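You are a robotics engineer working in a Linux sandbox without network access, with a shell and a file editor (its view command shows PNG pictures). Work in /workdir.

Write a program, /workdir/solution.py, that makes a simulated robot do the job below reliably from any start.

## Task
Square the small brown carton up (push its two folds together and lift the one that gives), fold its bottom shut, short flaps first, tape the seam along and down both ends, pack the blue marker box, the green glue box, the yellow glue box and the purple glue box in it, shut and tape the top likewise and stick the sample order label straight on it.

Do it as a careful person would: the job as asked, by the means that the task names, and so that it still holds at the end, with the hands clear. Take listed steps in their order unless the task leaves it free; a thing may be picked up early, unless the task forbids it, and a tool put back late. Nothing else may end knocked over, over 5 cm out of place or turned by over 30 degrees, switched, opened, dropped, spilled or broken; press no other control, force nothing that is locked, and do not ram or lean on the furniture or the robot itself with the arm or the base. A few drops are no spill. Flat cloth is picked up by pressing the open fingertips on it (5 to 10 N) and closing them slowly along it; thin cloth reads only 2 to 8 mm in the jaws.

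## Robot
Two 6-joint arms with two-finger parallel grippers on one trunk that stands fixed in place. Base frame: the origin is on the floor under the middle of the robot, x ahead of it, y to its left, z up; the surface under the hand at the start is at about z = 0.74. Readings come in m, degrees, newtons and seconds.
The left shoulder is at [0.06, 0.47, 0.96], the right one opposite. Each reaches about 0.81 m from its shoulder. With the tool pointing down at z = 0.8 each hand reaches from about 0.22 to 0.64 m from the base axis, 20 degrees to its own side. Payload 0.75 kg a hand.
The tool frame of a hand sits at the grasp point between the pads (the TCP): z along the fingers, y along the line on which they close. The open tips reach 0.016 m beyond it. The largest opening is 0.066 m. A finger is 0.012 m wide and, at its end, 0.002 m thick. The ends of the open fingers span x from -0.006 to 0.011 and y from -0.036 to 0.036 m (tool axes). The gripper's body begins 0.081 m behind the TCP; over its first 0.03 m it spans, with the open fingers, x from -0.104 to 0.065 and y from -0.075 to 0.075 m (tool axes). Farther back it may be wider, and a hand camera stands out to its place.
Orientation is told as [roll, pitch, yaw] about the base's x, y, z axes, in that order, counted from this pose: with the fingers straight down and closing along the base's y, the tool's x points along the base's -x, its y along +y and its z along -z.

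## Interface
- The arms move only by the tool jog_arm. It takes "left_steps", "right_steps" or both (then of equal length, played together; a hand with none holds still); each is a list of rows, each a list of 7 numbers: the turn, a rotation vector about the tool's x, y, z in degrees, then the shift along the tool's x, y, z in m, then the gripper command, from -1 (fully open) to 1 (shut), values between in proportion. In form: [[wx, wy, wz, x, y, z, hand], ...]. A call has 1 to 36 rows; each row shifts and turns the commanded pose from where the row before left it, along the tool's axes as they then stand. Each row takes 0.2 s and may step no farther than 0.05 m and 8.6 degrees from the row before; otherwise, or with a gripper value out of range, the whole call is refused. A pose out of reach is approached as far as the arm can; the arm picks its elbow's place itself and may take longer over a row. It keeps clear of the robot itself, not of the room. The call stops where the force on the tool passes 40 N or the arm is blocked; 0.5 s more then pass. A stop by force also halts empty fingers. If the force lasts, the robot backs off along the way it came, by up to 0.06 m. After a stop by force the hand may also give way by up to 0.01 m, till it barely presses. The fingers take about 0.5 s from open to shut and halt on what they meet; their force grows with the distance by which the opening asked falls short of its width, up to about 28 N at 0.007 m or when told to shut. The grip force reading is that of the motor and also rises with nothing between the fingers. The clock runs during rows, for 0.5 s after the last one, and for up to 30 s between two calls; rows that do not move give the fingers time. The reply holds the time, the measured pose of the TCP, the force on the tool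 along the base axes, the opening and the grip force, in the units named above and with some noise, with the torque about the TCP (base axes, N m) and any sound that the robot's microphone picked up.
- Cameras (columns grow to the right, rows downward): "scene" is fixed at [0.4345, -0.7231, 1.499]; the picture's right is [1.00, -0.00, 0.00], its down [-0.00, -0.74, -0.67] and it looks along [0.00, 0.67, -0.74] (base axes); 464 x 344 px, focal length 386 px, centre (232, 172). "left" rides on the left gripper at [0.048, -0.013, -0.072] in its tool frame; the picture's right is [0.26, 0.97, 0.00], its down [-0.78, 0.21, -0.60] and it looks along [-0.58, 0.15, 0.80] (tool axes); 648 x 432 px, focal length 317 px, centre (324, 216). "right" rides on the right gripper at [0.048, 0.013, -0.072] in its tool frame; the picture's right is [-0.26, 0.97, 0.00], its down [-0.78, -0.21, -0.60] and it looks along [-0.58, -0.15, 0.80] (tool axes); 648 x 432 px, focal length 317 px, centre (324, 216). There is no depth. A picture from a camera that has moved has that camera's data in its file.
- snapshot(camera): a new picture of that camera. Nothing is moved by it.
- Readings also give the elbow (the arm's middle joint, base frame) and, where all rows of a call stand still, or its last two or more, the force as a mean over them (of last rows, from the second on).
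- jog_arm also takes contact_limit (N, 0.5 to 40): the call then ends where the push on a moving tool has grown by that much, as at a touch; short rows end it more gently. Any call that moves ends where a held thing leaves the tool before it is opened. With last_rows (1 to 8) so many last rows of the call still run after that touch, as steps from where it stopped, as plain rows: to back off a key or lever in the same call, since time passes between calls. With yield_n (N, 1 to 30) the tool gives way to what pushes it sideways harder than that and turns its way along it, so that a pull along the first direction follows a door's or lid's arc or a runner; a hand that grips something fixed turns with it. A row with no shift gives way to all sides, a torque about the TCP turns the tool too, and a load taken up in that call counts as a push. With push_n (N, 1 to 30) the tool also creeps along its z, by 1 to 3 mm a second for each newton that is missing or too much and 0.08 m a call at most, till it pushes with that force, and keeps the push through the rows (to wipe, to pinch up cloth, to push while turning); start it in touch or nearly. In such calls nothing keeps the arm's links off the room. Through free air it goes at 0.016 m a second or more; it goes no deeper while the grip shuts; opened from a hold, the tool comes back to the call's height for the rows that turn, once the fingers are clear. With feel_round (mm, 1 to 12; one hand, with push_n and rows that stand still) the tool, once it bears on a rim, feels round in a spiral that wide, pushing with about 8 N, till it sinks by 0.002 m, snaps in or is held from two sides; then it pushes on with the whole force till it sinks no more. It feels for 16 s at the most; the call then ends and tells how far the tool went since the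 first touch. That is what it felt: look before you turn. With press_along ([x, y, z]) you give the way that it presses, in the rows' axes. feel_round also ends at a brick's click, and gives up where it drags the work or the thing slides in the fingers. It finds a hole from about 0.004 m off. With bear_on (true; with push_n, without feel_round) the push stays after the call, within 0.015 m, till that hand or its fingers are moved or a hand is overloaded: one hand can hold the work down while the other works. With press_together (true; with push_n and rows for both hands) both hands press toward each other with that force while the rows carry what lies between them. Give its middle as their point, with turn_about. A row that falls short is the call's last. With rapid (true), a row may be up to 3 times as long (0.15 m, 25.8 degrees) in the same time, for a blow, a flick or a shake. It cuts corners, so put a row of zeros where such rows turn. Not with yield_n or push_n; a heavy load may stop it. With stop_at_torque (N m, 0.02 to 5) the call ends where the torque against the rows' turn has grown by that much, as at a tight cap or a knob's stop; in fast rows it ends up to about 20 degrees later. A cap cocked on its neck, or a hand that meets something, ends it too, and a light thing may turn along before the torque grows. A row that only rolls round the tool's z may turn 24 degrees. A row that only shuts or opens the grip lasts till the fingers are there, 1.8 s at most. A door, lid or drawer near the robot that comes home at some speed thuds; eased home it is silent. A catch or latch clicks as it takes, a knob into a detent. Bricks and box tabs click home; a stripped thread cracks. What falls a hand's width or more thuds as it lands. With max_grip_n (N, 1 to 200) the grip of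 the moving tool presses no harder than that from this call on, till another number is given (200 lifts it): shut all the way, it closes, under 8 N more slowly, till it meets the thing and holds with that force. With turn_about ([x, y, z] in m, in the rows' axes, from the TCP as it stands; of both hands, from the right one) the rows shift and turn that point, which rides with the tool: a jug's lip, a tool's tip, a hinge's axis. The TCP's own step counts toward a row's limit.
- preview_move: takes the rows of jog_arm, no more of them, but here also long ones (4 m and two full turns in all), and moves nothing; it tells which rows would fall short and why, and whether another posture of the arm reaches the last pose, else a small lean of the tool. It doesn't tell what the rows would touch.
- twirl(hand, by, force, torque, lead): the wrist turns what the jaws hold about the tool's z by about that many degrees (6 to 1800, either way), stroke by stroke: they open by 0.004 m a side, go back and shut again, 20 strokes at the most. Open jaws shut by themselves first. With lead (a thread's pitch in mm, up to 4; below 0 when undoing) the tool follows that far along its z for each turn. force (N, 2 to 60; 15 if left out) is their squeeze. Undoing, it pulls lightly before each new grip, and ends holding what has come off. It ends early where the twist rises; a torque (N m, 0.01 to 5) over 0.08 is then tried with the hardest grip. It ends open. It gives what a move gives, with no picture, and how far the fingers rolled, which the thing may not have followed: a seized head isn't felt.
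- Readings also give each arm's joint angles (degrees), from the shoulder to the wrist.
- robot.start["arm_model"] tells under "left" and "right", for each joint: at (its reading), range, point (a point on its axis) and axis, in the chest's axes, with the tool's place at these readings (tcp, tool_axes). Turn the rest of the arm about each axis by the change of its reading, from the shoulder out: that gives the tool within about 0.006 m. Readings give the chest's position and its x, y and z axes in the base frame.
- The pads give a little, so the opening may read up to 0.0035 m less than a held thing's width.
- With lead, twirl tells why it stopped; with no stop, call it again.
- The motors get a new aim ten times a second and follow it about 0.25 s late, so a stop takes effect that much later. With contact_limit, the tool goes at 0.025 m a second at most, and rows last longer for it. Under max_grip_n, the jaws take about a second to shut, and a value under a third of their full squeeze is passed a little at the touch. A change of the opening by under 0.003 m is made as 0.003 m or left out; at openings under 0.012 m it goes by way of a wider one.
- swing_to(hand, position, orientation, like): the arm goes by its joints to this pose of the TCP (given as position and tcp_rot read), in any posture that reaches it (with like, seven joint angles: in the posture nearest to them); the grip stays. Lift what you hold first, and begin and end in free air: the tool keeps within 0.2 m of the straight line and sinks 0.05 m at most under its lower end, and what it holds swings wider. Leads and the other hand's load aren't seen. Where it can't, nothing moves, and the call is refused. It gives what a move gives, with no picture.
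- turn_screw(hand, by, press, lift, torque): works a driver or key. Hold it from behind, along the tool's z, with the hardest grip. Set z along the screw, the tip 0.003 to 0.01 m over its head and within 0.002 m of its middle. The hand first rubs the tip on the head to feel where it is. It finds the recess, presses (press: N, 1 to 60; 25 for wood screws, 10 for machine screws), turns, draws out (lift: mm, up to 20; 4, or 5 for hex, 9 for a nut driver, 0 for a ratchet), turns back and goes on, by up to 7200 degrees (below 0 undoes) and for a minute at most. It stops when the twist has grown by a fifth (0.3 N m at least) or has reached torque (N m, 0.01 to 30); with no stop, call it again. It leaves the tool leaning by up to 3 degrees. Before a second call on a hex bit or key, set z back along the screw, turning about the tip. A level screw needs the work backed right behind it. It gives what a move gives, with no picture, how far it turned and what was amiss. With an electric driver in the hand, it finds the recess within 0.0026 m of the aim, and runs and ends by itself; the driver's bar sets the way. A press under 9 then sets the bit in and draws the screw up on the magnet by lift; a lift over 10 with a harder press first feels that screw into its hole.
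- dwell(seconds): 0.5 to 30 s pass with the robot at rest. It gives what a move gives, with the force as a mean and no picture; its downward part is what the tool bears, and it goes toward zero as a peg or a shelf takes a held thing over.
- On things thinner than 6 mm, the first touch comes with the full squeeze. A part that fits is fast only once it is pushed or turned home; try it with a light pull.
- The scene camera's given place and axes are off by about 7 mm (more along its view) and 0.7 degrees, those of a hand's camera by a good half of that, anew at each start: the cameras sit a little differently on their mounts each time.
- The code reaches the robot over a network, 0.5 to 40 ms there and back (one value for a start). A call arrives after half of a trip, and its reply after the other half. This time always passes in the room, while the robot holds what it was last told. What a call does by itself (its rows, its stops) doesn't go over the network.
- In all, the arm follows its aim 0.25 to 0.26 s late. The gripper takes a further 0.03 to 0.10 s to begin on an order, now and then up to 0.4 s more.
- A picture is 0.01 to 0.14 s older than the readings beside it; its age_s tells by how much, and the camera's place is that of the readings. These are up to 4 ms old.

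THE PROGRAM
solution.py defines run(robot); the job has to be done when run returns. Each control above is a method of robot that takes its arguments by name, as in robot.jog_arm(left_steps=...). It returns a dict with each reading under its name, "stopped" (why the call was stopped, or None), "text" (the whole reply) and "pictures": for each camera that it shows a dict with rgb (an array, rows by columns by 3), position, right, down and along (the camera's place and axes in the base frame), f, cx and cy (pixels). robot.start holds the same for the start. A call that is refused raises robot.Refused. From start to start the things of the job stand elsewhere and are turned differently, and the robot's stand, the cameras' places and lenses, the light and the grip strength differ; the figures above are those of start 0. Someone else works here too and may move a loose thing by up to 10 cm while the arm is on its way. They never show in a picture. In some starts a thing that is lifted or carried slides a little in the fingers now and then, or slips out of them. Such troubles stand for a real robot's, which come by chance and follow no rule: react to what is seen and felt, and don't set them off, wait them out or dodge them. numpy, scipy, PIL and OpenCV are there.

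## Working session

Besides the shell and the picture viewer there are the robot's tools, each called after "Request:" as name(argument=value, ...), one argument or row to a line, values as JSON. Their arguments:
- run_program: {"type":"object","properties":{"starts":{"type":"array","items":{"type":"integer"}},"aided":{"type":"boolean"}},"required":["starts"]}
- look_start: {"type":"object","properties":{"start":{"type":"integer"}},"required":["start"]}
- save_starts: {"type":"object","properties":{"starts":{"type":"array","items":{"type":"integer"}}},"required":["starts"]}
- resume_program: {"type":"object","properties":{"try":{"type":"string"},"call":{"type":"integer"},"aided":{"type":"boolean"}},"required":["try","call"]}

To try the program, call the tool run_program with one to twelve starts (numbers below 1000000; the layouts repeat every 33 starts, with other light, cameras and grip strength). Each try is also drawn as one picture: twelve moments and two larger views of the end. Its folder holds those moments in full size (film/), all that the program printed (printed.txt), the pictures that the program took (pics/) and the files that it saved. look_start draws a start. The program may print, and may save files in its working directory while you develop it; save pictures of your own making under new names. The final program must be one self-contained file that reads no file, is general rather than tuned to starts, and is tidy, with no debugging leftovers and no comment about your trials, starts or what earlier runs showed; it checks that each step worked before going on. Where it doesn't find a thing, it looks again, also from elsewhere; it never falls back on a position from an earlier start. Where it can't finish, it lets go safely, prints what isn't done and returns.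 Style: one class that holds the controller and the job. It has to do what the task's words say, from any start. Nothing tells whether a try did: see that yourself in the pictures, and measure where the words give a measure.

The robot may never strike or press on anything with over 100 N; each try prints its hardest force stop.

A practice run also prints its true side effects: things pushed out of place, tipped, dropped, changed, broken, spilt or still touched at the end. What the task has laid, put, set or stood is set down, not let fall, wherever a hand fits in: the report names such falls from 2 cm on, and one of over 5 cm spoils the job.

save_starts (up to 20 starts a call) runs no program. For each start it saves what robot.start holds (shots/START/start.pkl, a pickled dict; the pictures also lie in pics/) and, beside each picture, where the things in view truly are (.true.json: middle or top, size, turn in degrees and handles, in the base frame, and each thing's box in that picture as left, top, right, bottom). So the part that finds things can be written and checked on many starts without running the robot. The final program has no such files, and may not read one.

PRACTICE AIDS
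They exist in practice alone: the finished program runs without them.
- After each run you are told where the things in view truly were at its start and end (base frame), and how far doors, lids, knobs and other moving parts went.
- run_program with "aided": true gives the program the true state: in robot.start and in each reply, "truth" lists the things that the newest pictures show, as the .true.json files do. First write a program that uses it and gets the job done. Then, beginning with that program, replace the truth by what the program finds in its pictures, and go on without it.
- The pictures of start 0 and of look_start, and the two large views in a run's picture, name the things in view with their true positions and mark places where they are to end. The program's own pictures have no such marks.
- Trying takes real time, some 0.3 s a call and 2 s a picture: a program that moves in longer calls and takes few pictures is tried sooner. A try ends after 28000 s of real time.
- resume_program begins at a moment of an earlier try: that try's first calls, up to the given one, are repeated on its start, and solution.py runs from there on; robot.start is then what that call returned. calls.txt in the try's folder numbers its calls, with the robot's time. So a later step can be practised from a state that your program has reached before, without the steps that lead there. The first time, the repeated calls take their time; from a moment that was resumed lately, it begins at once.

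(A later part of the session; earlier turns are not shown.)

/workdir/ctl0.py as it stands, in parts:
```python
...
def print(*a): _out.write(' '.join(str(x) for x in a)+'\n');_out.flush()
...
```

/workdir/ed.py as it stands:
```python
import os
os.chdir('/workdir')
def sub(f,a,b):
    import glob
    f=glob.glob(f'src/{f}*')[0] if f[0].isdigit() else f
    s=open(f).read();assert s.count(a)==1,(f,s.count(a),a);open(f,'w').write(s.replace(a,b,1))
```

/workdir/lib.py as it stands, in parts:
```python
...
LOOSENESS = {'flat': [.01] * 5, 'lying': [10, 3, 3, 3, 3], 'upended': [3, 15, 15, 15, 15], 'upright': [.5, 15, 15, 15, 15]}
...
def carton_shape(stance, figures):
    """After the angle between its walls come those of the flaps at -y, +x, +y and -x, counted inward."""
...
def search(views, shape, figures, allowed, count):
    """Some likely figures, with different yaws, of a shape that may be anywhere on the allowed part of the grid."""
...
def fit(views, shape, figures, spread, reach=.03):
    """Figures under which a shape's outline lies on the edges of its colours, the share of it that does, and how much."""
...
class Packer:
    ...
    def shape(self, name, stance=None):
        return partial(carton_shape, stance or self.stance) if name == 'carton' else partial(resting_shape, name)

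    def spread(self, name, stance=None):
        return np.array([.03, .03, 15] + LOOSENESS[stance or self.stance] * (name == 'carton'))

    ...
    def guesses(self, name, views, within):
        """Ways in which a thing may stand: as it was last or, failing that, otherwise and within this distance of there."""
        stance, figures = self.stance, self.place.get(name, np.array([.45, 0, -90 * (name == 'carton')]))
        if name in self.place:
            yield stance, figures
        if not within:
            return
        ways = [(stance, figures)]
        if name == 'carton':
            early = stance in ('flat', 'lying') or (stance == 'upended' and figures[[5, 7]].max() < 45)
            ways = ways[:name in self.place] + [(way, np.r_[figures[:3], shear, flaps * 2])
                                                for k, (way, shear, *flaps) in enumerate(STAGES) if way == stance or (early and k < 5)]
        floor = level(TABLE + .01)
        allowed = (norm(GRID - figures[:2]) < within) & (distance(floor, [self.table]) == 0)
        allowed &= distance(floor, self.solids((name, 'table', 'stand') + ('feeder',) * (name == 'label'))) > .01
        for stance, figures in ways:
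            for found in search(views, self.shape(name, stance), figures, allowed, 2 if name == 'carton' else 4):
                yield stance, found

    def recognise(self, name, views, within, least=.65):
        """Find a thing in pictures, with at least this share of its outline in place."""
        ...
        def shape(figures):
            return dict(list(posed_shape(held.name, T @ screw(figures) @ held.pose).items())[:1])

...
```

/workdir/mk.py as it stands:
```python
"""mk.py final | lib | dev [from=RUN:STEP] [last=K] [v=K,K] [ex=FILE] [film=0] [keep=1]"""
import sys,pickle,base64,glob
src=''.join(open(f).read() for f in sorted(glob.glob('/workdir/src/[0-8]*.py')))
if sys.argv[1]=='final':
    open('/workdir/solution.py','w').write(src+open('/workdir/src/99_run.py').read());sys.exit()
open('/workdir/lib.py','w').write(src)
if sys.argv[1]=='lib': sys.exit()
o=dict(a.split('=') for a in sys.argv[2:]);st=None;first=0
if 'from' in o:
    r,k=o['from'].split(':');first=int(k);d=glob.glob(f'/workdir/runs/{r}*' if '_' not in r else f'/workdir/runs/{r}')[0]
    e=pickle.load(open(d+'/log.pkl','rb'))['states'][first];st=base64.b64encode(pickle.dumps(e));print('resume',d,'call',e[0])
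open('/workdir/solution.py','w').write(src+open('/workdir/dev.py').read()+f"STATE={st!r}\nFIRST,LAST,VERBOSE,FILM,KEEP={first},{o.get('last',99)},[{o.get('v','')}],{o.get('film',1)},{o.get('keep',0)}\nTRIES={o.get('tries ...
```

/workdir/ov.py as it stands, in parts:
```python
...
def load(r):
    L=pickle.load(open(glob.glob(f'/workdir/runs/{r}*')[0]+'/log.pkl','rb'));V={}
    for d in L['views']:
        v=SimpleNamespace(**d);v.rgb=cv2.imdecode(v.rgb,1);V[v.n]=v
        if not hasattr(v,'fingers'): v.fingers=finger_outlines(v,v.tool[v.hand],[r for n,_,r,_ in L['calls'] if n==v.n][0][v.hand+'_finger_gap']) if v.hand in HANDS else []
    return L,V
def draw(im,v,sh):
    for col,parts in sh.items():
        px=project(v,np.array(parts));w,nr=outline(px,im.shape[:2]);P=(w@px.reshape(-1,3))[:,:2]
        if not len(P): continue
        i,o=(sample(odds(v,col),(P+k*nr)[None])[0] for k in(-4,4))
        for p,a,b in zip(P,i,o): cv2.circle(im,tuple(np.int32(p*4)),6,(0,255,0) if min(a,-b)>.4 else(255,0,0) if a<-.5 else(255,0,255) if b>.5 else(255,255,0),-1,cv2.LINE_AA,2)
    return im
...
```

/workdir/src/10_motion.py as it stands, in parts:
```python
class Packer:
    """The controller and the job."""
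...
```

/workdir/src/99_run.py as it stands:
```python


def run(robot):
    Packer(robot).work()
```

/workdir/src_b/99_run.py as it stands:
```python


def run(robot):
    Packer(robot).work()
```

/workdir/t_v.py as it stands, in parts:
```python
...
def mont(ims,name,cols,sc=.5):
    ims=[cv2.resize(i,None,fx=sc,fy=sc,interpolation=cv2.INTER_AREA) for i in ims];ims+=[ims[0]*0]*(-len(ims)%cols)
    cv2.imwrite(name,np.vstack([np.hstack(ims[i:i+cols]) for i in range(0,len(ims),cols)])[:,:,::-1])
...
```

Request:
resume_program(
  try="152_start546",
  call=332,
  aided=true,
)

```text
start 546: the program ran to its end; ended at 655 s after 25 calls; force stops 0; side effects: none; picture: runs/153_start546/film.png
truly, at the start (base frame, m): small brown carton middle [0.458, -0.087, 0.742], turned -108.0 degrees; blue marker box middle [0.487, 0.144, 0.76], turned -14.0 degrees; small brown carton inside top [0.415, -0.074, 0.828], turned -108.0 degrees; green glue box middle [0.5, 0.256, 0.761], turned 5.0 degrees; yellow glue box middle [0.329, 0.15, 0.754], turned -118.0 degrees; purple glue box middle [0.327, 0.3, 0.754], turned 59.0 degrees; sample order label middle [0.59, -0.379, 0.815], turned -125.0 degrees; small brown carton left bottom flap middle [0.383, -0.026, 0.749], turned to 0.0 degrees (shut 90.0, open 0.0); small brown carton front bottom flap middle [0.369, -0.059, 0.742], turned to 0.0 degrees (shut 90.0, open 0.0); small brown carton back bottom flap middle [0.317, -0.22, 0.752], turned to 0.0 degrees (shut 90.0, open 0.0); small brown carton left wall middle [0.469, -0.054, 0.749], turned to 2.0 degrees (shut 90.0, open 0.0); small brown carton back wall middle [0.406, -0.249, 0.752], turned to 178.0 degrees (shut 90.0, open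 0.0); small brown carton right bottom flap middle [0.31, -0.255, 0.745], turned to -0.0 degrees (shut 90.0, open 0.0); small brown carton right wall middle [0.395, -0.283, 0.745], turned to 2.0 degrees (shut 90.0, open 0.0); small brown carton back top flap middle [0.495, -0.278, 0.752], turned to 0.0 degrees (shut 90.0, open 0.0); small brown carton front top flap middle [0.547, -0.116, 0.742], turned to 0.0 degrees (shut 90.0, open 0.0)
truly, at the end (base frame, m): small brown carton middle [0.338, -0.052, 0.792], turned 154.0 degrees; blue marker box middle [0.531, 0.398, 0.76], turned -90.0 degrees; small brown carton inside top [0.376, 0.026, 0.748], turned 154.0 degrees; green glue box middle [0.431, 0.441, 0.761], turned 0.0 degrees; yellow glue box middle [0.397, 0.081, 0.762], turned 154.0 degrees; purple glue box middle [0.402, -0.017, 0.762], turned 64.0 degrees; sample order label middle [0.59, -0.379, 0.815], turned -125.0 degrees; small brown carton back top flap middle [0.416, 0.121, 0.883], turned to -21.1 degrees (shut 90.0, open 0.0); small brown carton right top flap middle [0.251, 0.087, 0.88], turned to -19.9 degrees (shut 90.0, open 0.0); small brown carton front top flap middle [0.332, -0.064, 0.884], turned to -18.3 degrees (shut 90.0, open 0.0); small brown carton left top flap middle [0.496, -0.032, 0.88], turned to -19.7 degrees (shut 90.0, open 0.0); small brown carton back wall middle [0.409, 0.107, 0.792], turned to 92.1 degrees (shut 90.0, open 0.0); small brown carton right wall middle [0.264, 0.081, 0.792], turned to 87.9 degrees (shut 90.0, open 0.0); small brown carton left wall middle [0.483, -0.026, 0.792], turned to 87.9 degrees (shut 90.0, open 0.0); small brown carton back bottom flap middle [0.39, 0.068, 0.742], turned to 90.3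 degrees (shut 90.0, open 0.0); small brown carton right bottom flap middle [0.304, 0.063, 0.746], turned to 90.7 degrees (shut 90.0, open 0.0)
truly, parts that move: small brown carton left bottom flap turns from 90 (shut) to 0 (open) degrees: 0 at the start, 0 to 172 on the way, 90.1 at the end; small brown carton front bottom flap turns from 90 (shut) to 0 (open) degrees: 0 at the start, 0 to 90.6 on the way, 90.3 at the end; small brown carton back bottom flap turns from 90 (shut) to 0 (open) degrees: 0 at the start, 0 to 90.6 on the way, 90.3 at the end; small brown carton left wall turns from 90 (shut) to 0 (open) degrees: 2 at the start, 2 to 132.6 on the way, 87.9 at the end; small brown carton back wall turns from 90 (shut) to 0 (open) degrees: 178 at the start, 47.4 to 178 on the way, 92.1 at the end; small brown carton right bottom flap turns from 90 (shut) to 0 (open) degrees: -0 at the start, -0.4 to 172 on the way, 90.7 at the end; small brown carton right wall turns from 90 (shut) to 0 (open) degrees: 2 at the start, 2 to 132.6 on the way, 87.9 at the end; small brown carton back top flap turns from 90 (shut) to 0 (open) degrees: 0 at the start, -42.3 to 1.7 on the way, -21.1 at the end
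```

```bash
cd /workdir && cut -c1-200 runs/153_start546/out.txt; grep -n "short" src/10_motion.py src/20_plan.py
```

```text
== 11 pack the purple box n332 t605
  do pick [180, 22, 0] [1]
  conf 335 purple (0,1,0) 59 0
  conf 338 purple (2,0,0) 106 0
  inspect 342 (-4,0,2,0,-1,0) 0.99 72 
  do lower [6, 0] [0]
SHORT 343 ["left hand out of reach, approached as far as the arm can: row 28 (row 28: the arm can't take that pose from this posture; short by 0.005 m and 3.0 degrees)"]
  inspect 346 (0,0,1,0,1,0) 0.99 77 
  conf 347 carton (2,1,0) 100 6
  inside p=48,-84 y(-2,58,22,0,1) p(45,-28,22,-90,0)
[357] end B(338,-52,792) y154 t90 BB90 BT-21 FT-18 LT-20 LW88 RB91 RT-20 
time 655.3 calls 357
src/10_motion.py:57:        if 'short by' in reply['text']:
src/10_motion.py:59:            raise Trouble('an arm falls short of its way')
src/20_plan.py:141:                    self.expect(np.abs(self.joints(hand) - q).max() < 20, 'an arm falls short of its way')
src/20_plan.py:143:                if 'falls short' not in str(trouble):
```

```bash
cd /workdir && sed -n '104,125p' runs/152_start546/out.txt | cut -c1-200; python3 mk.py lib; cat > t_546.py <<'EOF'
from ov import *
np.set_printoptions(precision=3,suppress=True,linewidth=200)
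L,V=load('152_start546')
ns=[n for n in V if n>348 and V[n].hand!='scene'][:3];print(ns)
vs=[V[n] for n in ns]
T=vs[0].truth
for k,t in T.items():
    if 'carton' in k: print(k,t.get('centre',t.get('top')),t.get('now'),t.get('yaw'),t.get('tilt'))
f=np.array([.298,-.042,-69,90,-18,-18,-18,-18])
F=fit(vs,partial(carton_shape,'upright'),f,np.array([.03,.03,15]+LOOSENESS['upright']));print(F)
W=[]
for v in vs:
    im=v.rgb.copy();draw(im,v,carton_shape('upright',F.figures));W.append(im)
mont(W,'/workdir/v/a.png',3,.7)
EOF
python3 t_546.py
```

```text
  conf 348 carton (-15,-19,-15) 11 100
Trying to pack the purple box: the carton is not where it was
  see 356 carton NOT (379,29,-25,91,-17,-27,-21,-21) moved(0,0,0) err(81,71,44) 0.48 82 0.47 78 upright 13
  see 358 carton NOT (379,29,-25,91,-17,-27,-21,-21) moved(0,0,0) err(81,71,44) 0.42 115 0.42 138 upright 13
  see 360 carton NOT (379,29,-25,91,-17,-27,-21,-21) moved(0,0,0) err(81,71,44) 0.33 125 0.25 110 upright 13
Trying to pack the purple box: the carton is not to be seen
  see 371 carton NOT (379,29,-25,91,-17,-27,-21,-21) moved(0,0,0) err(81,71,44) 0.52 93 0.51 88 upright 13
  see 373 carton NOT (379,29,-25,91,-17,-27,-21,-21) moved(0,0,0) err(81,71,44) 0.43 139 0.42 115 upright 13
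  see 375 carton NOT (379,29,-25,91,-17,-27,-21,-21) moved(0,0,0) err(81,71,44) 0.28 119 0.27 138 upright 13
Trying to pack the purple box: the carton is not to be seen
  see 386 carton NOT (379,29,-25,91,-17,-27,-21,-21) moved(0,0,0) err(81,71,44) 0.52 96 0.51 88 upright 13
  see 388 carton NOT (379,29,-25,91,-17,-27,-21,-21) moved(0,0,0) err(81,71,44) 0.41 109 0.40 125 upright 13
  see 390 carton NOT (379,29,-25,91,-17,-27,-21,-21) moved(0,0,0) err(81,71,44) 0.28 141 0.26 121 upright 13
Trying to pack the purple box: the carton is not to be seen
  see 401 carton NOT (379,29,-25,91,-17,-27,-21,-21) moved(0,0,0) err(81,71,44) 0.52 99 0.43 85 upright 13
  see 403 carton NOT (379,29,-25,91,-17,-27,-21,-21) moved(0,0,0) err(81,71,44) 0.45 122 0.43 138 upright 13
  see 405 carton NOT (379,29,-25,91,-17,-27,-21,-21) moved(0,0,0) err(81,71,44) 0.28 139 0.26 125 upright 13
Trying to pack the purple box: the carton is not to be seen
  see 416 carton NOT (379,29,-25,91,-17,-27,-21,-21) moved(0,0,0) err(81,71,44) 0.51 96 0.41 80 upright 13
  see 418 carton NOT (379,29,-25,91,-17,-27,-21,-21) moved(0,0,0) err(81,71,44) 0.41 111 0.41 132 upright 13
  see 420 carton NOT (379,29,-25,91,-17,-27,-21,-21) moved(0,0,0) err(81,71,44) 0.26 121 0.21 115 upright 13
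Trying to pack the purple box: the carton is not to be seen
[356, 358, 360]
small brown carton [0.219, -0.076, 0.792] None 111.0 90
small brown carton inside [0.3, -0.045, 0.748] None 111.0 None
small brown carton left top flap [0.348, -0.169, 0.88] -19.7 None None
small brown carton front top flap [0.206, -0.08, 0.884] -18.3 None None
small brown carton back top flap [0.381, -0.007, 0.886] -3.6 None None
small brown carton left wall [0.342, -0.155, 0.792] 87.9 None None
small brown carton right top flap [0.249, 0.085, 0.88] -19.8 None None
small brown carton back wall [0.378, -0.008, 0.792] 92.1 None None
small brown carton left bottom flap [0.325, -0.116, 0.746] 90.1 None None
small brown carton front bottom flap [0.259, -0.06, 0.742] 90.3 None None
small brown carton back bottom flap [0.338, -0.023, 0.742] 90.3 None None
namespace(figures=array([  0.305,  -0.042, -68.442,  90.498, -19.012, -21.175,  -3.168, -23.195]), share=np.float64(0.989247311827957), count=np.int64(368), wrong=np.int64(3), doubt=array([0.001, 0.001, 0.234, 0.418, 0.739, 0.893, 0.628, 1.547]))
```

View /workdir/v/a.png

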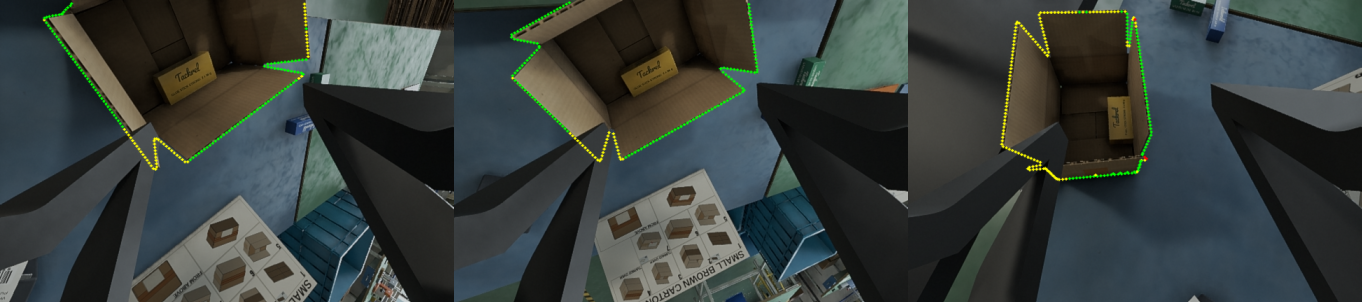

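```bash
cd /workdir && cat > t_546.py <<'EOF'
from ov import *
import time
np.set_printoptions(precision=3,suppress=True,linewidth=200)
L,V=load('152_start546')
st=pickle.loads(L['states'][11][1])
ns=[356,358,360]
for k,within in (1,.15),(2,.3),(3,2):
    c=Packer.__new__(Packer);vars(c).update(st);c.place=dict(V[356].place);c.world=dict(c.world)
    vs=[V[n] for n in ns[:k]];t=time.time()
    for s,f in c.guesses('carton',vs,within):
        F=fit(vs,c.shape('carton',s),f,c.spread('carton',s));print(k,f,'->',F.figures[:3],round(F.share,2),F.count)
    print(time.time()-t)
EOF
OMP_NUM_THREADS=1 python3 t_546.py | cut -c1-130
```

```text
1 [  0.379   0.029 -25.311  90.835 -16.524 -26.528 -21.437 -21.307] -> [  0.38    0.04  -19.077] 0.11 17
1 [  0.355  -0.035 -85.311  90.835 -16.524 -26.528 -21.437 -21.307] -> [  0.334  -0.026 -80.174] 0.15 21
1 [  0.345  -0.05   44.689  90.835 -16.524 -26.528 -21.437 -21.307] -> [ 0.356 -0.046 41.294] 0.27 44
1 [ 0.365 -0.075 24.689 90.     0.     0.     0.     0.   ] -> [ 0.357 -0.077 23.242] 0.32 50
1 [ 0.35  -0.085 54.689 90.     0.     0.     0.     0.   ] -> [ 0.337 -0.081 41.683] 0.26 50
1 [ 0.365 -0.075 24.689 90.     0.    60.     0.    60.   ] -> [ 0.357 -0.077 23.006] 0.48 82
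1 [ 0.35  -0.08  54.689 90.     0.    60.     0.    60.   ] -> [ 0.344 -0.075 44.078] 0.14 23
1 [  0.375  -0.085  14.689  90.      0.    100.      0.    100.   ] -> [ 0.356 -0.077 23.082] 0.45 69
1 [  0.365  -0.06   44.689  90.      0.    100.      0.    100.   ] -> [ 0.356 -0.047 39.901] 0.22 32
1 [  0.375  -0.085  14.689  90.     52.    100.     52.    100.   ] -> [ 0.357 -0.077 23.033] 0.32 54
1 [  0.365  -0.06   44.689  90.     52.    100.     52.    100.   ] -> [ 0.362 -0.058 39.885] 0.19 41
1 [  0.375  -0.085  14.689  90.     90.    100.     90.    100.   ] -> [ 0.356 -0.077 23.004] 0.47 78
1 [  0.37   -0.06   44.689  90.     90.    100.     90.    100.   ] -> [ 0.367 -0.053 39.439] 0.18 31
0.8211946487426758
2 [  0.379   0.029 -25.311  90.835 -16.524 -26.528 -21.437 -21.307] -> [  0.39    0.044 -28.434] 0.04 14
2 [  0.34   -0.055  34.689  90.835 -16.524 -26.528 -21.437 -21.307] -> [ 0.338 -0.055 26.262] 0.32 103
2 [  0.34    0.025 -65.311  90.835 -16.524 -26.528 -21.437 -21.307] -> [  0.33   -0.015 -59.61 ] 0.12 38
2 [ 0.37  -0.075 24.689 90.     0.     0.     0.     0.   ] -> [ 0.365 -0.073 23.133] 0.23 74
2 [  0.355   0.065 -65.311  90.      0.      0.      0.      0.   ] -> [  0.369   0.019 -66.669] 0.13 40
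2 [ 0.37  -0.075 24.689 90.     0.    60.     0.    60.   ] -> [ 0.359 -0.076 22.71 ] 0.42 138
2 [  0.355   0.07  -65.311  90.      0.     60.      0.     60.   ] -> [  0.34    0.053 -66.832] 0.1 31
2 [  0.375  -0.07   24.689  90.      0.    100.      0.    100.   ] -> [ 0.358 -0.076 22.849] 0.39 119
2 [  0.36    0.075 -65.311  90.      0.    100.      0.    100.   ] -> [  0.346   0.055 -67.527] 0.06 16
2 [  0.36    0.08  -65.311  90.     52.    100.     52.    100.   ] -> [  0.345   0.054 -68.089] 0.37 128
2 [  0.38   -0.07   24.689  90.     52.    100.     52.    100.   ] -> [ 0.358 -0.077 22.798] 0.22 75
2 [  0.36    0.085 -65.311  90.     90.    100.     90.    100.   ] -> [  0.345   0.054 -67.962] 0.4 137
2 [  0.32    0.1    24.689  90.     90.    100.     90.    100.   ] -> [ 0.301  0.074 22.634] 0.42 115
0.9322972297668457
3 [  0.379   0.029 -25.311  90.835 -16.524 -26.528 -21.437 -21.307] -> [  0.386   0.04  -30.294] 0.04 19
3 [  0.34   -0.06   34.689  90.835 -16.524 -26.528 -21.437 -21.307] -> [ 0.33  -0.068 34.673] 0.14 68
3 [  0.34   -0.04  -85.311  90.835 -16.524 -26.528 -21.437 -21.307] -> [  0.32   -0.038 -74.059] 0.33 125
3 [ 0.335 -0.09  24.689 90.     0.     0.     0.     0.   ] -> [ 0.34  -0.084 22.741] 0.25 110
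3 [ 0.355 -0.095 54.689 90.     0.     0.     0.     0.   ] -> [ 0.336 -0.077 42.321] 0.14 66
3 [ 0.335 -0.09  24.689 90.     0.    60.     0.    60.   ] -> [ 0.348 -0.081 22.712] 0.14 66
3 [ 0.35  -0.095 54.689 90.     0.    60.     0.    60.   ] -> [ 0.335 -0.083 48.782] 0.09 44
3 [  0.34   -0.085  24.689  90.      0.    100.      0.    100.   ] -> [ 0.346 -0.082 22.548] 0.17 72
3 [  0.35   -0.095  54.689  90.      0.    100.      0.    100.   ] -> [ 0.335 -0.082 48.937] 0.09 42
3 [  0.34   -0.085  24.689  90.     52.    100.     52.    100.   ] -> [ 0.343 -0.083 22.859] 0.14 72
3 [  0.355  -0.095  54.689  90.     52.    100.     52.    100.   ] -> [ 0.342 -0.091 47.903] 0.13 71
3 [  0.34   -0.085  24.689  90.     90.    100.     90.    100.   ] -> [ 0.346 -0.082 21.573] 0.14 65
3 [  0.35   -0.1    54.689  90.     90.    100.     90.    100.   ] -> [ 0.344 -0.091 48.91 ] 0.09 43
1.062760829925537
```

```bash
cd /workdir && grep -h -A1 "carton is not where" runs/1[2345]*/out.txt | grep -v "^--" | cut -c1-170 | tail -50; grep -c "NOT" runs/1[345]*/out.txt | grep -v ":0"
```

```text
Trying to spread the top flaps: the carton is not where it was
  see 314 carton  (377,25,-25,91,-18,0,-17,-2) moved(-3,-2,0) err(-1,-1,0) 0.91 226
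Trying to pack the yellow box: the carton is not where it was
  see 360 carton  (377,26,-24,91,-23,-23,-24,-22) moved(1,0,1) err(-3,0,1) 0.95 113
Trying to pack the purple box: the carton is not where it was
  see 432 carton  (379,27,-24,91,-16,-22,-21,-23) moved(0,-1,0) err(-2,-1,1) 0.96 115
Trying to pack the green box: the carton is not where it was
  see 469 carton  (378,26,-24,92,-21,-22,-27,-22) moved(1,0,0) err(-3,-1,1) 0.95 125
Trying to pack the blue box: the carton is not where it was
  see 529 carton  (360,37,-29,92,-20,-23,-25,-22) moved(1,0,0) err(-3,0,0) 0.98 124
Trying to fold the short top flaps: the carton is not where it was
[454]  L(377,77,1121) e(0,0,1) F(-7,6,-5) g66| B(342,-52,792) y155 t90 BB90 BT-20 FB90 FT-20 LT67 LW88 RB90 RT56 
Trying to fold the short top flaps: the carton is not where it was
[468]  L(376,77,1121) e(-1,0,0) F(-8,7,-5) g66| B(342,-52,792) y155 t90 BB90 BT-20 FB90 FT-20 LT67 LW88 RB90 RT56 
Trying to fold the short top flaps: the carton is not where it was
[482]  L(375,78,1120) e(-2,1,0) F(-8,6,-5) g66| B(342,-52,792) y155 t90 BB90 BT-20 FB90 FT-20 LT67 LW88 RB90 RT56 
Trying to fold the short top flaps: the carton is not where it was
  see 461 carton  (358,33,-27,90,9,60,-18,60) moved(-30,15,-3) err(4,1,0) 0.82 232 0.70 190 upright 13
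Trying to fold the short bottom flaps: the carton is not where it was
  see 159 carton  (366,0,-90,90,0,2,2,1) moved(0,0,0) err(-2,3,1) 0.95 407
Trying to fold the long bottom flaps: the carton is not where it was
  see 186 carton  (367,-46,-20,90,-1,99,1,100) moved(0,0,0) err(-2,4,0) 1.00 309
Trying to pack the blue box: the carton is not where it was
  see 482 carton  (382,23,-24,90,28,-23,-24,-22) moved(0,0,0) err(-4,1,1) 0.88 237
Trying to pack the purple box: the carton is not where it was
  see 356 carton NOT (379,29,-25,91,-17,-27,-21,-21) moved(0,0,0) err(81,71,44) 0.48 82 0.47 78 upright 13
runs/133_start329/out.txt:3
runs/134_start329/out.txt:1
runs/135_start329/out.txt:2
runs/136_start333/out.txt:1
runs/142_start346/out.txt:6
runs/143_start363/out.txt:1
runs/145_start409/out.txt:1
runs/147_start412/out.txt:1
runs/147_start415/out.txt:8
runs/147_start418/out.txt:21
runs/152_start415/out.txt:4
runs/152_start546/out.txt:21
```

```bash
cd /workdir && python3 - <<'EOF'
from ed import *
sub('30',"""        for stance, figures in ways:
            for found in search(views, self.shape(name, stance), figures, allowed, 2 if name == 'carton' else 4):
                yield stance, found
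""","""        for way, start in ways:
            for found in search(views, self.shape(name, way), start, allowed, 2 if name == 'carton' else 4):
                yield way, found
        if name == 'carton' and stance != 'flat' and within > .2:
            for step in product(np.arange(-2, 3) * .045, np.arange(-2, 3) * .045, (0, -25, 25, -50, 50)):
                yield stance, np.r_[figures[:3] + step, figures[3:]]
""")
EOF
python3 mk.py lib; cat > t_546.py <<'EOF'
from ov import *
import time
np.set_printoptions(precision=3,suppress=True,linewidth=200)
L,V=load('152_start546')
st=pickle.loads(L['states'][11][1])
for ns in [356,358,360],[371,373,375]:
  for k,within,least in (1,.15,.72),(2,.3,.65),(3,2,.55):
    c=Packer.__new__(Packer);vars(c).update(st);c.place=dict(V[356].place);c.world=dict(c.world)
    vs=[V[n] for n in ns[:k]];t=time.time()
    print(k,c.recognise('carton',vs,within,least),c.place['carton'],round(time.time()-t,1))
EOF
OMP_NUM_THREADS=1 python3 t_546.py | cut -c1-130
```

```text
1 False [  0.379   0.029 -25.311  90.835 -16.524 -26.528 -21.437 -21.307] 0.8
2 True [  0.305  -0.041 -68.509  91.071 -19.24  -21.474  -2.872 -22.308] 1.0
3 True [  0.305  -0.041 -68.583  91.203 -18.964 -21.182  -3.096 -22.562] 1.2
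1 False [  0.379   0.029 -25.311  90.835 -16.524 -26.528 -21.437 -21.307] 0.8
2 True [  0.306  -0.041 -68.457  91.238 -19.42  -21.572  -2.914 -22.147] 1.0
3 True [  0.305  -0.041 -68.54   91.384 -19.188 -21.231  -3.025 -22.624] 1.1
```

```bash
cd /workdir && python3 - <<'EOF'
from ed import *
sub('30',"if name == 'carton' and stance != 'flat' and within > .2:","if name == 'carton' and name in self.place and within > .2:")
EOF
python3 mk.py lib; df -h /workdir /tmp | cut -c1-100; (time OMP_NUM_THREADS=1 timeout 500 python3 dry.py 0 5 13 21 2>&1 | tail -8) 2>&1 | cut -c1-200; python3 mk.py dev tries=8
```

```text
Filesystem      Size  Used Avail Use% Mounted on
/dev/vda        252G  9.0G   73G  12% /
/dev/vda        252G  9.0G   73G  12% /
 0 0.41,-0.03,-90 0.37,-0.05,-20 0.39,-0.06,-20 p b y Ttape the topr5 ok 11s
 5 0.47,0.05,-72 0.37,-0.05,-20 0.39,-0.06,-20 g(180,-30,0,0) y g ok 48s
13 0.43,-0.01,-90 0.37,-0.05,-20 0.39,-0.06,-20 b ok 14s
21 0.43,-0.05,-100 0.37,-0.05,-20 0.39,-0.06,-20 g y b Ttape the topr5 ok 13s
ok

real	0m48.662s
user	1m25.156s
sys	0m0.654s
```

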